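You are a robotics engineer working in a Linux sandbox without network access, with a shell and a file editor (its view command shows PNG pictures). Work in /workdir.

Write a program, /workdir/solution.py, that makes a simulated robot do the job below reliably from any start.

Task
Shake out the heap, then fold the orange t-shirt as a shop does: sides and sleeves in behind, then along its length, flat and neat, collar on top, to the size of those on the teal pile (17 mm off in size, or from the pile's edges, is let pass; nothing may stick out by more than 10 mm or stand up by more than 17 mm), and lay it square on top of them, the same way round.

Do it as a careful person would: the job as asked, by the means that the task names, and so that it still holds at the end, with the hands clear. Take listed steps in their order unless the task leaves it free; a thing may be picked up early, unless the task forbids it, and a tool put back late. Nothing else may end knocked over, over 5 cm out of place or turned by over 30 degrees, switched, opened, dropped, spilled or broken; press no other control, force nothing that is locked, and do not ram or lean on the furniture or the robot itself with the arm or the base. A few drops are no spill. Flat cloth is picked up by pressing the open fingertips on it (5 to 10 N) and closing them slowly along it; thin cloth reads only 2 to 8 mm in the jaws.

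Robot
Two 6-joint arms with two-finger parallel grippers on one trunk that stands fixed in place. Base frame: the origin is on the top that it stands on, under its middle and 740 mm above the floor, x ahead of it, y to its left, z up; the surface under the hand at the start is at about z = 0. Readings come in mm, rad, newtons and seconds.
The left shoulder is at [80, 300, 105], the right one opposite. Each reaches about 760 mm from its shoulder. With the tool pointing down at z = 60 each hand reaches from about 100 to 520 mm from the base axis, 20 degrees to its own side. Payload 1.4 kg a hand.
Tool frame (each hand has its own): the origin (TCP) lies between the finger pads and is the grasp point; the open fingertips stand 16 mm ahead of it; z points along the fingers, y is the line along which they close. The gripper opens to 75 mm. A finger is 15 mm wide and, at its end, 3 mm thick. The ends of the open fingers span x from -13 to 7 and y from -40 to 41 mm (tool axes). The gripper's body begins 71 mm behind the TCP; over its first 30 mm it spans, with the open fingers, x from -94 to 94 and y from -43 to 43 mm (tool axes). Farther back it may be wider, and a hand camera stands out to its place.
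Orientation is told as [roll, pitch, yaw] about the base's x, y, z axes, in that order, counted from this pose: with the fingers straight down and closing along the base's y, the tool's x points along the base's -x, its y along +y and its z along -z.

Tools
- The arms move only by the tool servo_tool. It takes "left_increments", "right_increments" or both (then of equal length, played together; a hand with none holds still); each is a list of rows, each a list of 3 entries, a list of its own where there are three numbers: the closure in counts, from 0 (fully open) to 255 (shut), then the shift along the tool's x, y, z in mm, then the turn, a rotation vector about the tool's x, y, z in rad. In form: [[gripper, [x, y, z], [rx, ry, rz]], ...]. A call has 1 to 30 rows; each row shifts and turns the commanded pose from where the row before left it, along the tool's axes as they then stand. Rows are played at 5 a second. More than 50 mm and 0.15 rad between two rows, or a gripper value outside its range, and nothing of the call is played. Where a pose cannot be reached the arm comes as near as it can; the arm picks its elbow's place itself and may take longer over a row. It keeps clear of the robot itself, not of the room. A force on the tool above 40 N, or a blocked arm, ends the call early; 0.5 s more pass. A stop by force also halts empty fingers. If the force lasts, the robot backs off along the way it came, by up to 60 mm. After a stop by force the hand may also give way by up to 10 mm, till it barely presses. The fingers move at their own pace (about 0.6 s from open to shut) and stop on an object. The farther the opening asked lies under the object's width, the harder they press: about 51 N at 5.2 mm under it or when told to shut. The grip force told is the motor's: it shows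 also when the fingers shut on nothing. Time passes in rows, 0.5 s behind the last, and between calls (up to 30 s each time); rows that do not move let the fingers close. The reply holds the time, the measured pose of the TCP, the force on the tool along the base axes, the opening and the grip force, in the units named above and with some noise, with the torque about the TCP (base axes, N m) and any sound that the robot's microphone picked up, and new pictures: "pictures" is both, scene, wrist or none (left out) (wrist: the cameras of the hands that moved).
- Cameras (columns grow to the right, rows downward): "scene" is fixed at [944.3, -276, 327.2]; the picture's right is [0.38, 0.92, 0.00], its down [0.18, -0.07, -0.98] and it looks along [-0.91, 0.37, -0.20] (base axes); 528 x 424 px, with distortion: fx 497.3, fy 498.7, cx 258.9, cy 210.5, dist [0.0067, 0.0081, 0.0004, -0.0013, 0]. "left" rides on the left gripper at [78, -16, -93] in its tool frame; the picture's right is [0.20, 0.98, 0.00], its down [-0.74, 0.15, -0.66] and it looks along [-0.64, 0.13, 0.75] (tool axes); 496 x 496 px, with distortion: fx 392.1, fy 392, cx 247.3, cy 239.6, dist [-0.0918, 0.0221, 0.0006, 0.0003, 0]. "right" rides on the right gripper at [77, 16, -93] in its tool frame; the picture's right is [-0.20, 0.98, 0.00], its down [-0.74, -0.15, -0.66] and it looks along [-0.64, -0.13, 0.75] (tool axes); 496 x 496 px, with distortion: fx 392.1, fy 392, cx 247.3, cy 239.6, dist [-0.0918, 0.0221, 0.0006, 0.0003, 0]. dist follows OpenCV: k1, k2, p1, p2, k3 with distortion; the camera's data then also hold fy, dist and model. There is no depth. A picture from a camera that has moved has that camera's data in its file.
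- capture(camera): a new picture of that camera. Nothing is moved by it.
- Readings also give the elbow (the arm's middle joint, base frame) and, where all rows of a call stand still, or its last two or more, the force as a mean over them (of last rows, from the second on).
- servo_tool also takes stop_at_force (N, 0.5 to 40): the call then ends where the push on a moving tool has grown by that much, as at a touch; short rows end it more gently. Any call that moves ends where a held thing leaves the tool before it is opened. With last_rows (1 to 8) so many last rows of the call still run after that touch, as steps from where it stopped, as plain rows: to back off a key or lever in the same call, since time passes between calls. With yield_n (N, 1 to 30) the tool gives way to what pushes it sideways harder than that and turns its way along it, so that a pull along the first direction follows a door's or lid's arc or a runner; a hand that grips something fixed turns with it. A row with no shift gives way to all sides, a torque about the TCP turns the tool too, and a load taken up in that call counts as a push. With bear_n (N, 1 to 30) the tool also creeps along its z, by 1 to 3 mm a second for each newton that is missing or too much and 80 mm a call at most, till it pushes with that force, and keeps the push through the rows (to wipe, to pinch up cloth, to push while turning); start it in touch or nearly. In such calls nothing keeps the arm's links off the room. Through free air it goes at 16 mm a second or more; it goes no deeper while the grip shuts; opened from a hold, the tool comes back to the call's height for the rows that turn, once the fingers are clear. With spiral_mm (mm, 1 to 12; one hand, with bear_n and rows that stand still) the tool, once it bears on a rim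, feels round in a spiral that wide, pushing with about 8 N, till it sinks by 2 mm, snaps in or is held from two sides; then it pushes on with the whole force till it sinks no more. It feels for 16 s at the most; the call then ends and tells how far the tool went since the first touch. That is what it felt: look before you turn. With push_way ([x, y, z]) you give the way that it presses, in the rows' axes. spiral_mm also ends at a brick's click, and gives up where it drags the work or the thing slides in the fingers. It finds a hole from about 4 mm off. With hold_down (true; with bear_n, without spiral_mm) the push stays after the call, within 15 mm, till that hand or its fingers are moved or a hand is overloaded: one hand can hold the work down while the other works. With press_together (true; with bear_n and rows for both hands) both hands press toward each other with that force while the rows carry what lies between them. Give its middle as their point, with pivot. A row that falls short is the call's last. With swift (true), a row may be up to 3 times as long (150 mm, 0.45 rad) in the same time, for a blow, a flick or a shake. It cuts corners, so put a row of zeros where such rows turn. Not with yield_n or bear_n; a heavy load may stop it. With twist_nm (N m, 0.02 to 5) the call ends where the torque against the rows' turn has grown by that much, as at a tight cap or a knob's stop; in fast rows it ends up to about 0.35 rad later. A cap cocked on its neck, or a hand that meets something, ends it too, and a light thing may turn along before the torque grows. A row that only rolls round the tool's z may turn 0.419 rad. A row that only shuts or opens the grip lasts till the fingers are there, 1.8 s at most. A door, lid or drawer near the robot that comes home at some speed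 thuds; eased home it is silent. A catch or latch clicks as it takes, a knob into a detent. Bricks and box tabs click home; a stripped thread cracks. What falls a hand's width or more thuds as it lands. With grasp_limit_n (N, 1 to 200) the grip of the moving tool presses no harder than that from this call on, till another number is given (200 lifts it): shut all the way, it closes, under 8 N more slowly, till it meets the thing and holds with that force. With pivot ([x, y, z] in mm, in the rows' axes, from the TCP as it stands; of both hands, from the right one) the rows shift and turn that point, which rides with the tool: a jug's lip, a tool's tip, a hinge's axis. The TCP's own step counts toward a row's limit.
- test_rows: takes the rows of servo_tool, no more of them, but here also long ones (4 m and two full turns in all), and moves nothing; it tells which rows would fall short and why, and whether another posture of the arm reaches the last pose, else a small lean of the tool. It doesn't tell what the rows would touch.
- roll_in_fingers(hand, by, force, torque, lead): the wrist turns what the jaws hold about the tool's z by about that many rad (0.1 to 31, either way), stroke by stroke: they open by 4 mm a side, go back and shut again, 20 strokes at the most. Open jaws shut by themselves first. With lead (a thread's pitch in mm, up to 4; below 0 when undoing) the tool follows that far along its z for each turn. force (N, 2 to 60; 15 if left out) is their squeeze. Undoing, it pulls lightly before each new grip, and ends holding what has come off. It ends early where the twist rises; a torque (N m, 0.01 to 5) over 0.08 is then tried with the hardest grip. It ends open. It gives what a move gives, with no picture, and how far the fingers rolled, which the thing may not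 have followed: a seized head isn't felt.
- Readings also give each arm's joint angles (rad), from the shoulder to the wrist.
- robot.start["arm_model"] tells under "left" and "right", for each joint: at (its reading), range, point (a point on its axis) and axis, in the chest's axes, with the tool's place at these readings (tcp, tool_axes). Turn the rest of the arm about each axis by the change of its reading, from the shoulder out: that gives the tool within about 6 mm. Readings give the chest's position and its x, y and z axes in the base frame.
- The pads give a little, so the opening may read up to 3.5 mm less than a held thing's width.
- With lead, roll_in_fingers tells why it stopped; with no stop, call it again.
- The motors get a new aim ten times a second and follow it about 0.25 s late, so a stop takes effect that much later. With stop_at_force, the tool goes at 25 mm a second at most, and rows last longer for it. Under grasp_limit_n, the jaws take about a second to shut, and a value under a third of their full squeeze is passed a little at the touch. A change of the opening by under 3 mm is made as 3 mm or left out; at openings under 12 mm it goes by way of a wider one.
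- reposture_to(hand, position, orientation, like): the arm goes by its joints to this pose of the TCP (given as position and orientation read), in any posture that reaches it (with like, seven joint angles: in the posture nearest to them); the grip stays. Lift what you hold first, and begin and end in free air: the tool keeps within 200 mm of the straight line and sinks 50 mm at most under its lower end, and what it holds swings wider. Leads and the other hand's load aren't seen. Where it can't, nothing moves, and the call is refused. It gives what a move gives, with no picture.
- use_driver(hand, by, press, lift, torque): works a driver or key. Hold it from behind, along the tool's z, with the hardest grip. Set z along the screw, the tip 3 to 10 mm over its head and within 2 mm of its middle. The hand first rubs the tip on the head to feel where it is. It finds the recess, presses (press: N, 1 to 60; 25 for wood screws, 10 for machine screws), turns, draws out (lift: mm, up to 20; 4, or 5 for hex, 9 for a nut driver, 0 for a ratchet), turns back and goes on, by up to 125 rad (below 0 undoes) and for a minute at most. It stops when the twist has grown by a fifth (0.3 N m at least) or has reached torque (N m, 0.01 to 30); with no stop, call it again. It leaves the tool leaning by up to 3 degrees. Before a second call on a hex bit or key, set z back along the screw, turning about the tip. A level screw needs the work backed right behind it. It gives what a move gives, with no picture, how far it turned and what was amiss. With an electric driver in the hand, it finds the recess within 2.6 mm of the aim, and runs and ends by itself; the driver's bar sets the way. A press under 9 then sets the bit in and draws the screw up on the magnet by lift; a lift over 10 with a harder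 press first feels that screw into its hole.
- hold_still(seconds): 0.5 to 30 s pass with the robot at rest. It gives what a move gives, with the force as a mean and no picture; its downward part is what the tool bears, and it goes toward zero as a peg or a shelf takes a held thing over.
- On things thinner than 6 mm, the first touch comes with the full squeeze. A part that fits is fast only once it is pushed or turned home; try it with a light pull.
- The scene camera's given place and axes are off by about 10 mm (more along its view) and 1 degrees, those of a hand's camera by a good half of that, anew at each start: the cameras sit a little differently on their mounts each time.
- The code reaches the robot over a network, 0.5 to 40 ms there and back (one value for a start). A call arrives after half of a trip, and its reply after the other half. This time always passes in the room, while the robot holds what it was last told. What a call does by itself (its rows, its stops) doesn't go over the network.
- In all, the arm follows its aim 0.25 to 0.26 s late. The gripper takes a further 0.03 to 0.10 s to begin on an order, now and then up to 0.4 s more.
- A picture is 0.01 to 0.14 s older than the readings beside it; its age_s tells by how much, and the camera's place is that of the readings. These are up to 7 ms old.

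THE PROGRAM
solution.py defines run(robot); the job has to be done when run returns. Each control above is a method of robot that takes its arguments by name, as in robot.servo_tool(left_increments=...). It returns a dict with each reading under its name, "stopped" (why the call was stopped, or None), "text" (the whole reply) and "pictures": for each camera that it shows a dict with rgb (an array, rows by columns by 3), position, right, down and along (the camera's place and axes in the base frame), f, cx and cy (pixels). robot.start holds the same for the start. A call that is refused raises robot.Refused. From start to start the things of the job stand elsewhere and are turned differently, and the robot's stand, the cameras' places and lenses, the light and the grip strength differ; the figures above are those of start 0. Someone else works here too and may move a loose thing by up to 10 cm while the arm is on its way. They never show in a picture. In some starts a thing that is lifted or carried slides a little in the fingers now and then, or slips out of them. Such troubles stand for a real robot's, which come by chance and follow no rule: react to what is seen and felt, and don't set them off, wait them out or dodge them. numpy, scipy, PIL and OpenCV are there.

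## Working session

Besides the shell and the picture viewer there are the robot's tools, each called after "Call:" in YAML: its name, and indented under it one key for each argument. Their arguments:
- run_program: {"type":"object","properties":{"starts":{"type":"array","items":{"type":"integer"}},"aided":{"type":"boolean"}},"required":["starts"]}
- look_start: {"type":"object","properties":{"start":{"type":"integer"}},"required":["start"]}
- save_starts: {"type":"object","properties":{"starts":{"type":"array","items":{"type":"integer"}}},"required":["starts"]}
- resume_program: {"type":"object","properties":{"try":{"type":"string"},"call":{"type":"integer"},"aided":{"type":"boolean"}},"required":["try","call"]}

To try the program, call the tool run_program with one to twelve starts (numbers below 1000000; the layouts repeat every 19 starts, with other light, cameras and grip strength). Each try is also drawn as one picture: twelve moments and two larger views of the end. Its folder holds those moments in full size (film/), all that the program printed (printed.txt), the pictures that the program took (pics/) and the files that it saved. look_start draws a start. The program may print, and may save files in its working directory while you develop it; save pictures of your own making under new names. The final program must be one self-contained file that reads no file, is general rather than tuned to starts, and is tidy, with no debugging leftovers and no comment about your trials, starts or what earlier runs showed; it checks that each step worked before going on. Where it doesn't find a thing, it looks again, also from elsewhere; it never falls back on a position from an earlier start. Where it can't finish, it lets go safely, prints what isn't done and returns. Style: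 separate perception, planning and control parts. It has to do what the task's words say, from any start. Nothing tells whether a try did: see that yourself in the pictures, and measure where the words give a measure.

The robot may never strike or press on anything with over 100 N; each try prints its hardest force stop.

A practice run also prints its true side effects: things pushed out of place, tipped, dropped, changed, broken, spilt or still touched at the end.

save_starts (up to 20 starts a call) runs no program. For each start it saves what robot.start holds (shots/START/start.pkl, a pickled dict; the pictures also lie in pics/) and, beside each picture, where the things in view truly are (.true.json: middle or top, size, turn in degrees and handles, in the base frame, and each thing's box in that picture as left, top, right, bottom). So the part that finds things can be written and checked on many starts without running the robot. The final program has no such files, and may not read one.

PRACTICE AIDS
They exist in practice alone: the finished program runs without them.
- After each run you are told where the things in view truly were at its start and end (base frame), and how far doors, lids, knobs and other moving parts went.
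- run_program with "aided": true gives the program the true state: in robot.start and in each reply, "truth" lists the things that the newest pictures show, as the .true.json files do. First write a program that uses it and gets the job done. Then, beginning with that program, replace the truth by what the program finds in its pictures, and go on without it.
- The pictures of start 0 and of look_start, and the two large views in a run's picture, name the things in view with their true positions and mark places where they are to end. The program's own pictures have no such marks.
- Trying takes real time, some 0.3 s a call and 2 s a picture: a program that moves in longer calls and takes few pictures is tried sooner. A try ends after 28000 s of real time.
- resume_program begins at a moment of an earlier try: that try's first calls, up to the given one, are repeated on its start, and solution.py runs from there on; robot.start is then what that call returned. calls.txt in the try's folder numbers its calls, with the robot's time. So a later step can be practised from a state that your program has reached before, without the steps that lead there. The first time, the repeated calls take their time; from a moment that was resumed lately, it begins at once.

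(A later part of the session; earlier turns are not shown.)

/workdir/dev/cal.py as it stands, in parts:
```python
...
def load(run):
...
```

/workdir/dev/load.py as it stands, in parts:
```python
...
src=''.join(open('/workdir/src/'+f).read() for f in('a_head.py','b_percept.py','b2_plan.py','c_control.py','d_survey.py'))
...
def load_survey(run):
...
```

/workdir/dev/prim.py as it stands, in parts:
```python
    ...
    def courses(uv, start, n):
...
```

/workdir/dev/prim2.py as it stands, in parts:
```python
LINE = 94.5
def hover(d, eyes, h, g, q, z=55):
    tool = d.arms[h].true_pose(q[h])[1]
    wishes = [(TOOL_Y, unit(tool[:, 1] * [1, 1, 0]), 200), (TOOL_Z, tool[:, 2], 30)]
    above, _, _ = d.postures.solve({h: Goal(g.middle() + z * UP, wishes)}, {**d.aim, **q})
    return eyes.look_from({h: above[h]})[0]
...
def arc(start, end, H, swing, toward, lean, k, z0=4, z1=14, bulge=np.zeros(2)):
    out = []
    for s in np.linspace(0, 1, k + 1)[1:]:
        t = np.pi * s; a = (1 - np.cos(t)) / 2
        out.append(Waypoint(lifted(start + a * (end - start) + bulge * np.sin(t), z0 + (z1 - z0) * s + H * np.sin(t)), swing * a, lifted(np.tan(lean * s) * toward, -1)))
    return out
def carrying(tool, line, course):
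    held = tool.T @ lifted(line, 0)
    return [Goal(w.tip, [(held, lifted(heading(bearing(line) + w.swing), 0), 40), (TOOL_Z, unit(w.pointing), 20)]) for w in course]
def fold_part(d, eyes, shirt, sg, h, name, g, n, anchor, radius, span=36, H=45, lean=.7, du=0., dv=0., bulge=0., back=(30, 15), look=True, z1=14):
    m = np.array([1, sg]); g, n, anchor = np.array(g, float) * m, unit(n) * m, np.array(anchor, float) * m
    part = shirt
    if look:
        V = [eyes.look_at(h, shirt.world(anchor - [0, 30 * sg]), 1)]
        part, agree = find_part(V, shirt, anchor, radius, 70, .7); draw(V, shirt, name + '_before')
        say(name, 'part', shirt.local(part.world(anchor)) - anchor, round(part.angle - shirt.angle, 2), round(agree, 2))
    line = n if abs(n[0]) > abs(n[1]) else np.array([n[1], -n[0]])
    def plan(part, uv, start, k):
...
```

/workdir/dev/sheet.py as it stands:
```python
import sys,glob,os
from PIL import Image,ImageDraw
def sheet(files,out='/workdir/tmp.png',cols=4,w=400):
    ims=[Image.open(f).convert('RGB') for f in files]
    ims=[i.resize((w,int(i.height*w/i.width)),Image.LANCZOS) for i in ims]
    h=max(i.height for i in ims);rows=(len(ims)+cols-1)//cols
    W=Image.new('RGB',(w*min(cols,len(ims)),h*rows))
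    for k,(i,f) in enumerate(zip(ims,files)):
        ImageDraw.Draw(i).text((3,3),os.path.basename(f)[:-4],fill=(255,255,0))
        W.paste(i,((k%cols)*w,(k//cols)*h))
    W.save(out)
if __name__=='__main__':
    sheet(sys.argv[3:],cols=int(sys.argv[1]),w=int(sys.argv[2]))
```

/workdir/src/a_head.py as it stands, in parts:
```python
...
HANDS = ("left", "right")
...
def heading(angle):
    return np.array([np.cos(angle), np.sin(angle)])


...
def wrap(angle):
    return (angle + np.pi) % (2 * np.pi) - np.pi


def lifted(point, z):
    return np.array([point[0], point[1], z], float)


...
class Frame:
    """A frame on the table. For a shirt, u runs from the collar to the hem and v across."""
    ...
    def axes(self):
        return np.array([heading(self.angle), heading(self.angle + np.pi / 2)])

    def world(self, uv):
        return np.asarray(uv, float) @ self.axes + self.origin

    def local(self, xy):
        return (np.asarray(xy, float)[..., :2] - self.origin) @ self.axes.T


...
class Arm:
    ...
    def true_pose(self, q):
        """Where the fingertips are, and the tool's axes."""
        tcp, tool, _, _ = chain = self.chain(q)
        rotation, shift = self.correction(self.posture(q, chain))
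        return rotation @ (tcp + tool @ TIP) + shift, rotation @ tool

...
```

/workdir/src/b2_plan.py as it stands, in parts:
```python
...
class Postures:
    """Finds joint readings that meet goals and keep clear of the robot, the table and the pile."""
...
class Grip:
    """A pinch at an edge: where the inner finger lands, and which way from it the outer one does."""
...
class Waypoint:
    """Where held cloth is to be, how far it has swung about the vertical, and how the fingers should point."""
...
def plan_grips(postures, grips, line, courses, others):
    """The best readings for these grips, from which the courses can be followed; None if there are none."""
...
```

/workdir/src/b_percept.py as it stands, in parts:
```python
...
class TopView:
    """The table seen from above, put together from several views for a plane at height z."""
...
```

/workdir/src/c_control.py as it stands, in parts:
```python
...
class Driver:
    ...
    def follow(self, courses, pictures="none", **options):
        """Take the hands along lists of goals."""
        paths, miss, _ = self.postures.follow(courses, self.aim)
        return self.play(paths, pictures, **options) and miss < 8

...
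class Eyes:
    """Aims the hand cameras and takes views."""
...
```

View /workdir/tmp.png

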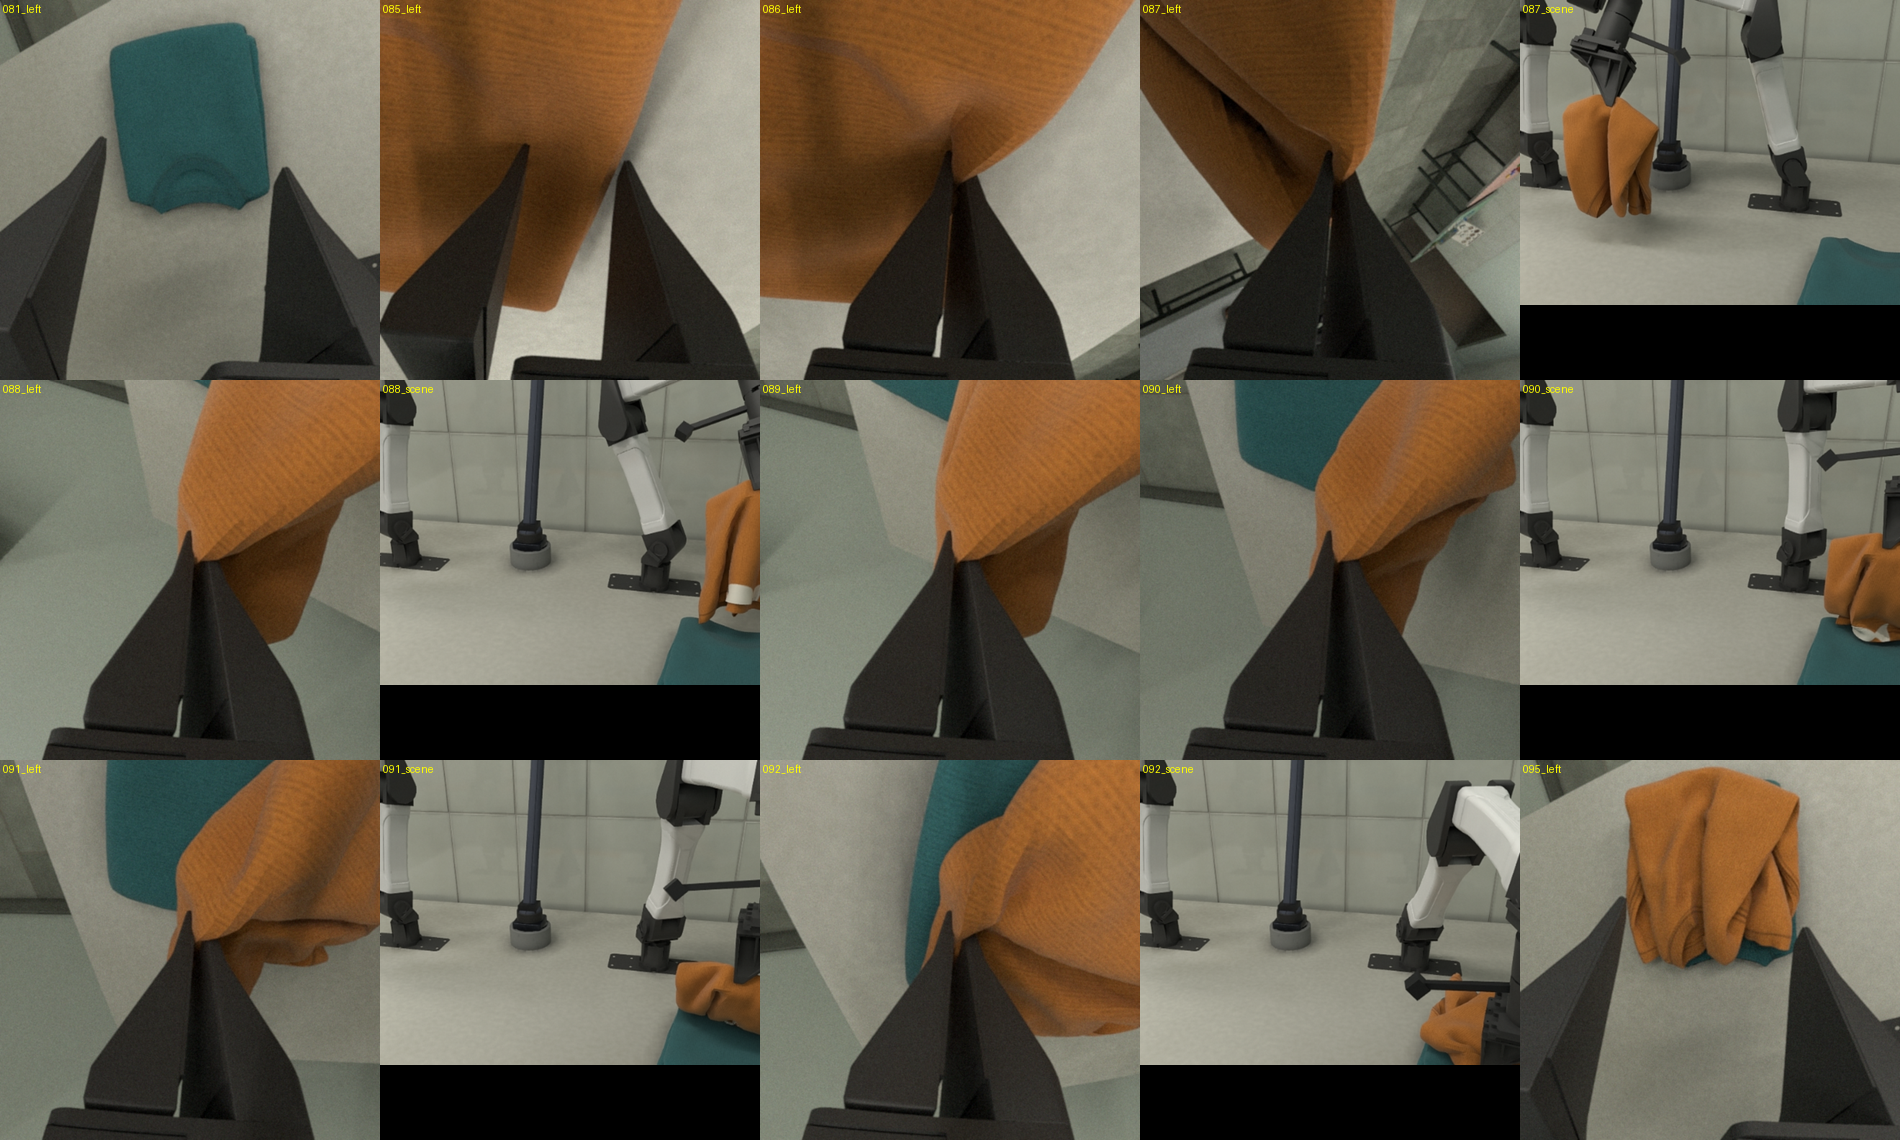

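```bash
cd /workdir && sed -n '/RESULT patted/,/RESULT packet/p' runs/020_start17/log.txt | cut -c1-170 | head -24; ls runs/020_start17/pics | grep png | sed -n '14,30p' | tr '\n' ' ';  ls runs/020_start5/pics | grep png | sed -n '14,30p' | tr '\n' ' '; ls runs/020_start4/pics | grep png | sed -n '14,30p' | tr '\n' ' '
```

```text
RESULT patted top 26.0 mean 6.0 centre [209.   1.] neck [10.  1.] own [[426, 77, 6], [428, -78, 6], [95, 50, 13], [101, -40, 6]]
plan cost 52.19515385720297
  [49] travel<grab        t=125.9 real=267 l aim[483.   51.4  68. ] off[-4.   4.9  4.1] z[ -1 -53 -85] F[-2.9  1.2  0.2] w=26.1 
  [49] travel<grab        t=125.9 real=267 r aim[480.8 -52.6  68. ] off[-1.  -3.9  0.9] z[  2  55 -83] F[-4.  -1.4 -1.3] w=26.1 
  [50] follow<pinch       t=127.0 real=268 l aim[483.   51.4  17. ] off[0.7 2.3 7.7] z[  0 -53 -85] F[-0.3 -0.1 -0.1] w=26.1 
  [50] follow<pinch       t=127.0 real=268 r aim[480.8 -52.6  17. ] off[ 2.7 -1.5  6.1] z[  2  55 -83] F[0.8 0.  1.2] w=26.1 
  [51] pinch<grab         t=128.2 real=273 l aim[470.9  66.3 -34. ] off[ 10.4 -11.2  36.5] z[ -1 -52 -85] F[-1.   1.5  7.5] w=26.1 
  [51] pinch<grab         t=128.2 real=273 r aim[461.3 -67.2 -25.9] off[17.7 11.7 28.2] z[  1  54 -84] F[ 1.3 -0.7  9.9] w=26.1 
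   landed left out -1.8 side 3.6 tipz 2.5 level 0.002
   landed right out -1.8 side -3.0 tipz 2.3 level 0.005
  [52] pinch<grab         t=130.2 real=285 l aim[449.9  66.9 -32.4] off[ 23.8 -13.2  35.4] z[  2 -54 -84] F[2.3 0.2 5.8] w=3.6 
  [52] pinch<grab         t=130.2 real=285 r aim[440.3 -67.2 -24.5] off[30.4 13.  27.6] z[  5  56 -83] F[1.5 0.  6.9] w=2.0 
   shift {'left': array([ 5.5, -1.7]), 'right': array([4.7, 1. ])} miss 0.1379801133561991 True [3.6, 2.0]
  [53] follow<hem_up      t=133.8 real=308 l aim[331.1  57.4 152.1] off[-0.  -1.6 -0.2] z[ 12 -51 -85] F[ 2.  -0.4  0.6] w=3.6 
  [53] follow<hem_up      t=133.8 real=308 r aim[328.3 -51.9 152. ] off[-0.8 -0.4 -0.6] z[  9  51 -86] F[1.5 0.6 1.5] w=2.0 
hem top own [[264, 71, 147], [303, -15, 71], [128, 63, 14], [132, -26, 6]] neck [41. 17.] top 160.0 open 0.38 {}
  [54] follow<hem_up      t=136.5 real=327 l aim[143.4  62.2  28. ] off[ 1.1 -0.5  1.7] z[ 16 -58 -80] F[ 0.8 -0.7  0.3] w=3.3 
  [54] follow<hem_up      t=136.5 real=327 r aim[141.  -48.5  28. ] off[0.5 1.6 1.4] z[ 33  46 -83] F[-0.9  0.3  1.6] w=1.7 
hem over own [[88, 70, 25], [168, -17, 25], [129, 63, 10], [132, -26, 6]] neck [41. 17.] top 59.0 open 0.3 {}
  [55] let_go<hem_up      t=137.8 real=334 l aim[143.4  62.2  28. ] off[ 1.4 -1.   3.2] z[ 17 -58 -80] F[ 0.5  0.1 -0.1] w=40.3 
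  [55] let_go<hem_up      t=137.8 real=334 r aim[141.  -48.5  28. ] off[0.4 1.5 1. ] z[ 32  46 -83] F[-1.  -0.3  0.3] w=39.6 
  [56] follow<let_go      t=138.9 real=338 l aim[103.6  63.   82.9] off[ 22.2  -0.7 -50. ] z[  6 -68 -73] F[-0.6 -0.2 -0.1] w=40.3 FAIL None ["right hand out of reach, ap
  [56] follow<let_go      t=138.9 real=338 r aim[126.8 -48.7  29.7] off[0. 0. 0.] z[ 28  60 -75] F[1.  0.8 1. ] w=39.6 FAIL None ["right hand out of reach, approached as 
  [57] travel<park        t=141.6 real=350 l aim[282.4 416.4 204.6] off[-47.7 -33.   57.7] z[ 40  43 -81] F[-1.5 -0.5  0. ] w=74.9 
031_right.png 034_right.png 035_right.png 036_right.png 042_right.png 043_right.png 052_left.png 054_left.png 056_right.png 058_right.png 066_scene.png 069_left.png 069_right.png 070_left.png 070_right.png 072_left.png 072_right.png 031_right.png 034_right.png 035_right.png 036_right.png 042_right.png 043_right.png 052_left.png 054_left.png 056_right.png 058_right.png 066_scene.png 069_left.png 070_left.png 072_left.png 072_scene.png 073_left.png 073_scene.png 031_right.png 034_right.png 035_right.png 036_right.png 041_right.png 043_right.png 052_left.png 054_left.png 056_right.png 058_right.png 066_scene.png 069_right.png 070_right.png 072_right.png 072_scene.png 073_right.png 073_scene.png 
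```

```bash
cd /workdir && R=runs/020_start17/pics; S=runs/020_start5/pics; T=runs/020_start4/pics; python3 dev/sheet.py 5 380 $R/069_left.png $R/070_left.png $R/069_right.png $R/070_right.png $R/072_scene.png $S/069_left.png $S/070_left.png $T/069_right.png $T/070_right.png $T/072_scene.png; grep -h "out of reach" runs/020_start17/calls.txt | head -3; tail -5 runs/020_start17/calls.txt | cut -c1-300
```

```text
77 192.7 s servo_tool
78 199.2 s servo_tool
79 201.9 s servo_tool
80 204.5 s servo_tool
81 207.0 s servo_tool
```

View /workdir/tmp.png

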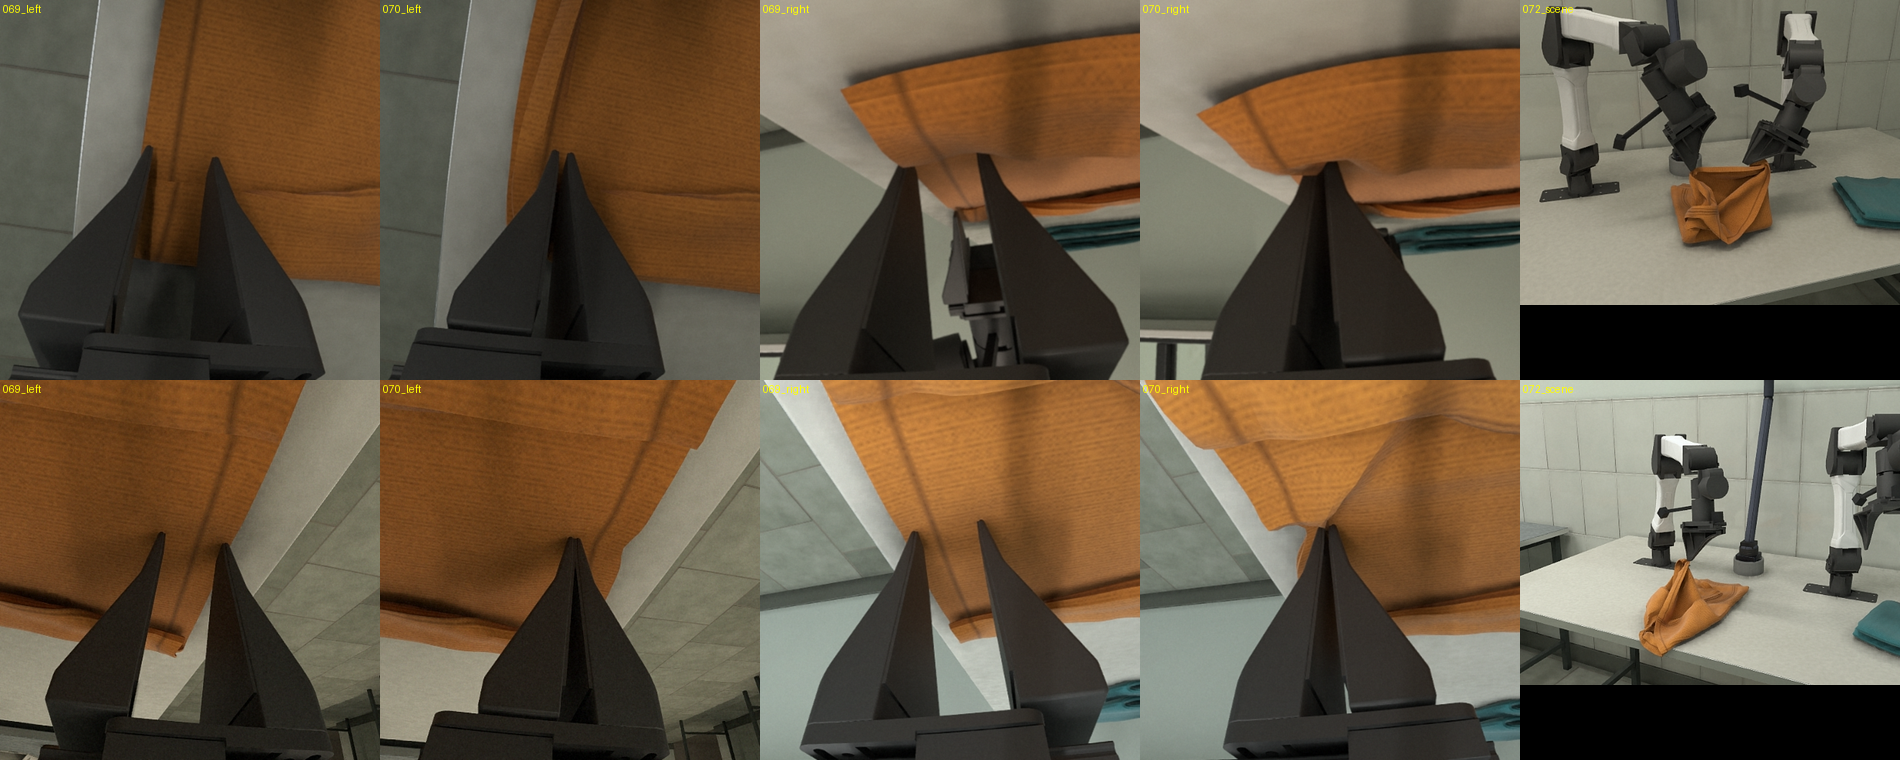

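```bash
cd /workdir && ls runs/006_start3 runs/006_start16 runs/006_start14 | head -40; cat dev/load.py dev/views.py | head -50; ls cache
```

```text
runs/006_start14:
calls.txt
film
film.png
log.txt
map0.png
pics
printed.txt
solution.py
survey.pkl

runs/006_start16:
calls.txt
film
film.png
log.txt
map0.png
pics
printed.txt
solution.py
survey.pkl

runs/006_start3:
calls.txt
film
film.png
log.txt
map0.png
pics
printed.txt
solution.py
survey.pkl
import sys,pickle,os
src=''.join(open('/workdir/src/'+f).read() for f in('a_head.py','b_percept.py','b2_plan.py','c_control.py','d_survey.py'))
exec(src)
np.set_printoptions(precision=1, suppress=True, linewidth=200)
def load_survey(run):
    s,V,e,sh,f=pickle.load(open(run+'/survey.pkl','rb'))
    arms={h:Arm(s['arm_model'][h],np.array(s['chest position'])) for h in HANDS}
    for h in HANDS: arms[h].errors=e[h]
    views=[]
    for rgb,lab,lens,dist,given,post,h in V:
        v=View.__new__(View);v.rgb,v.labels,v.lens,v.distortion,v.given,v.posture,v.arm=rgb,lab,lens,dist,given,post,arms[h];views.append(v)
    return s,arms,views,Frame(*sh)
import sys;sys.path.insert(0,'/workdir/dev')
from kin import *
import pickle
np.set_printoptions(precision=2,suppress=True,linewidth=200)
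s=pickle.load(open('/workdir/shots/0/start.pkl','rb'))
for h in('left','right'):
    a=Arm(s['arm_model'][h],np.array(s['chest position']))
    c=s['pictures'][h];R=rpy2R(s[h+'_orientation']);p=np.array(s[h+'_position'])
    cp=R.T@(c['position']-p);cR=R.T@np.c_[c['right'],c['down'],c['along']]
    print(h,cp,cR.T)
    for q in ([0,-.2,1.2,1.45,1.57,1.9],[0,-.2,1.2,1.45,1.2,1.9],[0,-.2,1.2,1.45,1.9,1.9],[0,-.2,1.5,1.45,1.9,1.9],[0,.1,1.2,1.45,1.9,1.9],[0,.1,1.2,1.45,1.2,1.9],[0,.3,.9,1.45,1.2,1.9],[0,.3,.9,1.45,1.9,1.9],[0,-.4,1.7,1.45,1.9,1.9],[0,-.4,1.7,1.45,1.2,1.9]):
        pp,RR,P,A=a.fk(q,True);cam=pp+RR@cp;d=RR@cR@[0,-.25,1]
        print(q,'tcp',pp,'elb',P[2],'cam',cam,'hit',cam-d*cam[2]/d[2],'tilt %.0f'%np.degrees(np.arccos(-d[2]/np.linalg.norm(d))))
1.pkl
12.pkl
13.pkl
14.pkl
16.pkl
17.pkl
2.pkl
21.pkl
24.pkl
3.pkl
4.pkl
5.pkl
6.pkl
```

```bash
cd /workdir && cat > dev/m1.py <<'EOF'
exec(open('/workdir/dev/load.py').read())
out=[]
for n in (3,16,14,12):
    s,arms,views,shirt=load_survey(f'/workdir/runs/006_start{n}')
    t=TopView(views,Frame(np.zeros(2),0.),(-250,850),(-950,850),0,2.5);im=t.rgb.copy()
    px=lambda p:(int((p[1]+950)/2.5),int((p[0]+250)/2.5))
    for f in ((60,300),(60,-300)):
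        for r in (170,500,600): cv2.circle(im,px(f),int(r/2.5),(255,0,0) if f[1]>0 else (0,0,255),1)
    for x in range(0,900,100):
        for y in range(-900,900,100): cv2.circle(im,px((x,y)),2 if y else 4,(255,255,0),-1)
    out.append(im)
cv2.imwrite('tmp.png',np.vstack([np.hstack(out[:2]),np.hstack(out[2:])])[...,::-1])
EOF
python3 dev/m1.py
```

```text
(no output)
```

View /workdir/tmp.png

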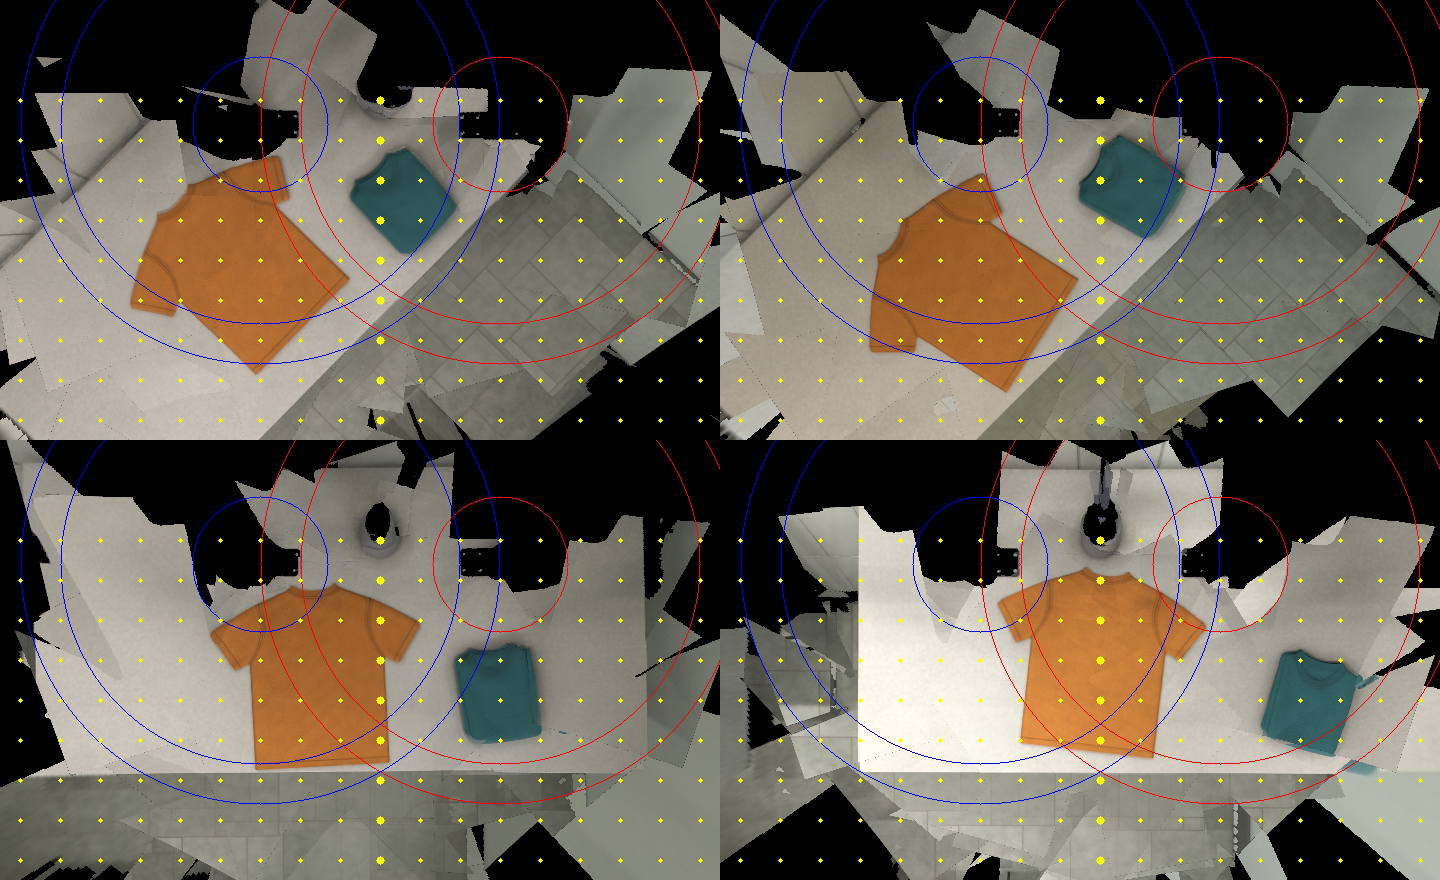

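```bash
cd /workdir && cat > dev/p3.py <<'EOF'
exec(open('/workdir/dev/load.py').read())
import time
exec(open('/workdir/dev/prim2.py').read().split('def hover')[0]); src=open('/workdir/dev/prim2.py').read()
exec(src[src.index('def arc'):src.index('def fold_part')])
s,arms,views,shirt=load_survey('/workdir/runs/006_start12')
P=Postures(arms); park={h:Eyes.PARK for h in HANDS}
def show(name,grips,line,courses):
    t=time.time(); cost,q=plan_grips(P,grips,line,courses,park)
    if q is None: print(name,'none'); return
    tools={h:arms[h].true_pose(q[h])[1] for h in grips}
    paths,miss,c=P.follow({h:carrying(tools[h],line,courses[h]) for h in grips},q)
    print(name,'cost %.0f miss %.1f'%(cost,miss),{h[0]:(np.round(tools[h][:,2]*100).astype(int).tolist(),'camside',int(np.sign(tools[h][1,0])), 'end',np.round(arms[h].true_pose(paths[h][-1][0])[1][:,2]*100).astype(int).tolist()) for h in grips},'%.1fs'%(time.time()-t))
def hem(f,drag,v=78):
    grips={h:Grip(f.world([451-7-42,v*sg]),f.axes[0],42,3) for h,sg in zip(HANDS,(1,-1))}
    C={h:[Waypoint(lifted(g.point+drag*f.axes[0],14))]+arc(g.point+drag*f.axes[0],f.world([drag+44,f.local(g.point)[1]]),125,0,f.axes[0],.5,5,z0=14,z1=28) for h,g in grips.items()}
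    show(f'hem {f.origin} {np.degrees(f.angle):.0f} {drag}',grips,f.axes[1],C)
for o,a in (((60,0),0),((75,-35),0),((85,-60),0),((85,50),-8),((115,-100),5),((115,-100),15),((90,-100),0)):
    for drag in (0,40): hem(Frame(np.array(o,float),np.radians(a)),drag)
T=Frame(np.zeros(2),np.pi/4)
for u,v,a in ((-140,-400,45),(-140,-430,50),(-120,-430,55),(-130,-400,40)):
    for drag in (40,80,120): hem(Frame(T.world([u,v]),np.radians(a)),drag)
def lay(f,pile,v=72):
    L=218; grips={h:Grip(f.world([L+4-40,-v*sg]),f.axes[0],40,4) for h,sg in zip(HANDS,(1,-1))}
    sw=wrap(pile.angle-f.angle-np.pi); C={}
    for h,sg in zip(HANDS,(1,-1)):
        C[h]=[Waypoint(lifted(f.world([L-30,-v*sg]),120)),Waypoint(lifted(f.world([L-60,-v*sg]),270)),Waypoint(lifted(pile.world([-40,v*sg]),270),sw),Waypoint(lifted(pile.world([100,v*sg]),200),sw,lifted(-.3*pile.axes[0],-1)),Waypoint(lifted(pile.world([215,v*sg]),58),sw,lifted(-.5*pile.axes[0],-1))]
    show(f'lay {f.origin} {np.degrees(f.angle):.0f} pile {pile.world([114,0])} {np.degrees(pile.angle):.0f}',grips,f.axes[1],C)
for c,a in (((300,40),0),((330,60),0),((350,100),0),((330,60),-20),((330,60),20),((300,40),25),((250,57),42),((280,40),45),((219,76),60)):
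    a=np.radians(a); pile=Frame(np.array(c,float)-114*heading(a),a)
    for o,b in (((480,-170),180),((470,-140),195)): lay(Frame(np.array(o,float),np.radians(b)),pile)
EOF
python3 dev/p3.py
```

```text
hem [60.  0.] 0 0 cost 47 miss 0.6 {'l': ([0, -40, -92], 'camside', -1, 'end', [-50, -37, -78]), 'r': ([0, 35, -94], 'camside', -1, 'end', [5, 38, -92])} 0.4s
hem [60.  0.] 0 40 cost 41 miss 0.6 {'l': ([0, -29, -96], 'camside', 1, 'end', [32, -34, -88]), 'r': ([0, 44, -90], 'camside', -1, 'end', [34, 47, -81])} 0.4s
hem [ 75. -35.] 0 0 cost 52 miss 0.7 {'l': ([0, -53, -85], 'camside', -1, 'end', [5, -63, -77]), 'r': ([0, 17, -99], 'camside', -1, 'end', [10, 4, -99])} 0.4s
hem [ 75. -35.] 0 40 cost 41 miss 0.9 {'l': ([0, -20, -98], 'camside', 1, 'end', [35, -19, -92]), 'r': ([0, 51, -86], 'camside', 1, 'end', [-16, 55, -82])} 0.4s
hem [ 85. -60.] 0 0 cost 50 miss 1.1 {'l': ([-1, -19, -98], 'camside', 1, 'end', [20, -28, -94]), 'r': ([0, 51, -86], 'camside', -1, 'end', [-27, 48, -83])} 0.4s
hem [ 85. -60.] 0 40 cost 38 miss 0.6 {'l': ([0, -29, -96], 'camside', 1, 'end', [39, -30, -87]), 'r': ([0, 44, -90], 'camside', 1, 'end', [-20, 45, -87])} 0.4s
hem [85. 50.] -8 0 cost 48 miss 0.8 {'l': ([-6, -43, -90], 'camside', -1, 'end', [-16, -42, -89]), 'r': ([4, 30, -95], 'camside', -1, 'end', [14, 32, -94])} 0.3s
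hem [85. 50.] -8 40 cost 40 miss 0.5 {'l': ([-6, -43, -90], 'camside', -1, 'end', [4, -46, -89]), 'r': ([4, 30, -95], 'camside', -1, 'end', [23, 30, -93])} 0.3s
hem [ 115. -100.] 5 0 cost 42 miss 0.7 {'l': ([3, -37, -93], 'camside', 1, 'end', [34, -36, -87]), 'r': ([-3, 38, -93], 'camside', 1, 'end', [-29, 35, -89])} 0.4s
hem [ 115. -100.] 5 40 cost 34 miss 0.6 {'l': ([3, -37, -93], 'camside', 1, 'end', [44, -35, -83]), 'r': ([-3, 38, -93], 'camside', 1, 'end', [9, 43, -90])} 0.4s
hem [ 115. -100.] 15 0 cost 32 miss 0.4 {'l': ([11, -39, -91], 'camside', 1, 'end', [28, -37, -88]), 'r': ([-9, 33, -94], 'camside', -1, 'end', [-1, 37, -93])} 0.2s
hem [ 115. -100.] 15 40 cost 29 miss 0.3 {'l': ([11, -39, -91], 'camside', 1, 'end', [48, -31, -82]), 'r': ([-9, 33, -94], 'camside', -1, 'end', [14, 41, -90])} 0.2s
hem [  90. -100.] 0 0 cost 50 miss 0.9 {'l': ([0, -34, -94], 'camside', 1, 'end', [21, -28, -94]), 'r': ([0, 41, -91], 'camside', 1, 'end', [-70, 15, -70])} 0.4s
hem [  90. -100.] 0 40 cost 58 miss 2.2 {'l': ([0, -34, -94], 'camside', 1, 'end', [41, -27, -87]), 'r': ([0, 41, -91], 'camside', 1, 'end', [-18, 46, -87])} 0.4s
hem [ 183.8 -381.8] 45 40 cost 57 miss 0.6 {'l': ([46, -46, -76], 'camside', 1, 'end', [21, -44, -87]), 'r': ([-5, 11, -99], 'camside', 1, 'end', [28, 45, -85])} 0.3s
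hem [ 183.8 -381.8] 45 80 cost 50 miss 1.1 {'l': ([38, -38, -84], 'camside', 1, 'end', [39, -41, -82]), 'r': ([-12, 12, -99], 'camside', -1, 'end', [-12, 2, -99])} 0.2s
hem [ 183.8 -381.8] 45 120 cost 48 miss 1.1 {'l': ([38, -38, -84], 'camside', 1, 'end', [52, -29, -81]), 'r': ([-12, 12, -99], 'camside', -1, 'end', [-2, 12, -99])} 0.2s
hem [ 205.1 -403.1] 50 40 cost 73 miss 0.7 {'l': ([49, -42, -76], 'camside', 1, 'end', [15, -51, -85]), 'r': ([-4, 11, -99], 'camside', 1, 'end', [23, 43, -87])} 0.2s
hem [ 205.1 -403.1] 50 80 cost 60 miss 1.4 {'l': ([49, -42, -76], 'camside', 1, 'end', [34, -50, -80]), 'r': ([-2, 1, -100], 'camside', -1, 'end', [-9, 1, -100])} 0.3s
hem [ 205.1 -403.1] 50 120 cost 52 miss 1.0 {'l': ([49, -42, -76], 'camside', 1, 'end', [59, -30, -75]), 'r': ([-2, 1, -100], 'camside', -1, 'end', [14, 10, -98])} 0.2s
hem [ 219.2 -388.9] 55 40 cost 68 miss 1.4 {'l': ([53, -37, -76], 'camside', 1, 'end', [8, -70, -71]), 'r': ([-2, 1, -100], 'camside', -1, 'end', [-35, -11, -93])} 0.2s
hem [ 219.2 -388.9] 55 80 cost 76 miss 0.3 {'l': ([53, -38, -76], 'camside', 1, 'end', [40, -36, -84]), 'r': ([-3, 11, -99], 'camside', 1, 'end', [21, 49, -84])} 0.2s
hem [ 219.2 -388.9] 55 120 cost 48 miss 0.6 {'l': ([53, -37, -76], 'camside', 1, 'end', [59, -29, -76]), 'r': ([-2, 1, -100], 'camside', -1, 'end', [6, 4, -100])} 0.2s
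hem [ 190.9 -374.8] 40 40 cost 55 miss 1.1 {'l': ([33, -40, -85], 'camside', 1, 'end', [27, -49, -83]), 'r': ([-12, 15, -98], 'camside', -1, 'end', [-23, -1, -97])} 0.2s
hem [ 190.9 -374.8] 40 80 cost 60 miss 1.9 {'l': ([33, -40, -85], 'camside', 1, 'end', [37, -30, -88]), 'r': ([-12, 15, -98], 'camside', -1, 'end', [-14, 16, -98])} 0.2s
hem [ 190.9 -374.8] 40 120 cost 43 miss 0.6 {'l': ([33, -40, -85], 'camside', 1, 'end', [56, -26, -79]), 'r': ([-12, 15, -98], 'camside', -1, 'end', [0, 16, -99])} 0.2s
lay [ 480. -170.] 180 pile [300.  40.] 0 cost 35 miss 0.5 {'l': ([0, -49, -87], 'camside', 1, 'end', [-30, -46, -83]), 'r': ([0, 35, -94], 'camside', -1, 'end', [-29, 35, -89])} 0.2s
lay [ 470. -140.] 195 pile [300.  40.] 0 cost 32 miss 0.2 {'l': ([15, -55, -82], 'camside', 1, 'end', [-33, -52, -79]), 'r': ([-7, 26, -96], 'camside', -1, 'end', [-26, 28, -93])} 0.2s
lay [ 480. -170.] 180 pile [330.  60.] 0 cost 36 miss 0.5 {'l': ([0, -49, -87], 'camside', 1, 'end', [-27, -46, -85]), 'r': ([0, 35, -94], 'camside', -1, 'end', [-21, 35, -91])} 0.2s
lay [ 470. -140.] 195 pile [330.  60.] 0 cost 35 miss 0.5 {'l': ([15, -55, -82], 'camside', 1, 'end', [-28, -51, -81]), 'r': ([-7, 26, -96], 'camside', -1, 'end', [-17, 28, -94])} 0.2s
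lay [ 480. -170.] 180 pile [350. 100.] 0 cost 35 miss 0.4 {'l': ([0, -49, -87], 'camside', 1, 'end', [-22, -44, -87]), 'r': ([0, 35, -94], 'camside', -1, 'end', [-9, 36, -93])} 0.2s
lay [ 470. -140.] 195 pile [350. 100.] 0 cost 32 miss 0.2 {'l': ([15, -55, -82], 'camside', 1, 'end', [-22, -49, -84]), 'r': ([-7, 26, -96], 'camside', -1, 'end', [-6, 30, -95])} 0.2s
lay [ 480. -170.] 180 pile [330.  60.] -20 cost 36 miss 0.4 {'l': ([0, -49, -87], 'camside', 1, 'end', [-25, -39, -89]), 'r': ([0, 35, -94], 'camside', -1, 'end', [-23, 43, -87])} 0.2s
lay [ 470. -140.] 195 pile [330.  60.] -20 cost 37 miss 0.3 {'l': ([15, -55, -82], 'camside', 1, 'end', [-27, -45, -85]), 'r': ([-7, 26, -96], 'camside', -1, 'end', [-25, 37, -90])} 0.2s
lay [ 480. -170.] 180 pile [330.  60.] 20 cost 37 miss 0.7 {'l': ([0, -49, -87], 'camside', 1, 'end', [-16, -54, -83]), 'r': ([0, 35, -94], 'camside', -1, 'end', [-15, 34, -93])} 0.2s
lay [ 470. -140.] 195 pile [330.  60.] 20 cost 42 miss 1.1 {'l': ([15, -55, -82], 'camside', 1, 'end', [-14, -60, -79]), 'r': ([-7, 26, -96], 'camside', -1, 'end', [-10, 28, -96])} 0.2s
lay [ 480. -170.] 180 pile [300.  40.] 25 cost 38 miss 0.5 {'l': ([0, -43, -90], 'camside', 1, 'end', [-15, -53, -84]), 'r': ([0, 45, -89], 'camside', 1, 'end', [-33, 35, -88])} 0.2s
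lay [ 470. -140.] 195 pile [300.  40.] 25 cost 38 miss 0.2 {'l': ([11, -40, -91], 'camside', 1, 'end', [-16, -51, -85]), 'r': ([-12, 46, -88], 'camside', 1, 'end', [-34, 36, -87])} 0.2s
lay [ 480. -170.] 180 pile [250.  57.] 42 cost 39 miss 0.8 {'l': ([0, -49, -87], 'camside', 1, 'end', [11, -52, -85]), 'r': ([0, 35, -94], 'camside', -1, 'end', [-27, 27, -93])} 0.2s
lay [ 470. -140.] 195 pile [250.  57.] 42 cost 43 miss 0.8 {'l': ([11, -40, -91], 'camside', 1, 'end', [10, -45, -89]), 'r': ([-12, 46, -88], 'camside', 1, 'end', [-37, 32, -87])} 0.2s
lay [ 480. -170.] 180 pile [280.  40.] 45 cost 35 miss 0.2 {'l': ([0, -43, -90], 'camside', 1, 'end', [3, -55, -83]), 'r': ([0, 45, -89], 'camside', 1, 'end', [-29, 34, -90])} 0.2s
lay [ 470. -140.] 195 pile [280.  40.] 45 cost 36 miss 0.6 {'l': ([15, -55, -82], 'camside', 1, 'end', [18, -56, -80]), 'r': ([-7, 26, -96], 'camside', -1, 'end', [-19, 23, -95])} 0.2s
lay [ 480. -170.] 180 pile [219.  76.] 60 cost 59 miss 1.6 {'l': ([0, -43, -90], 'camside', 1, 'end', [39, 16, -91]), 'r': ([0, 45, -89], 'camside', 1, 'end', [-39, 34, -86])} 0.2s
lay [ 470. -140.] 195 pile [219.  76.] 60 cost 55 miss 1.2 {'l': ([15, -55, -82], 'camside', 1, 'end', [64, 26, -72]), 'r': ([-7, 26, -96], 'camside', -1, 'end', [-23, 21, -95])} 0.3s
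```

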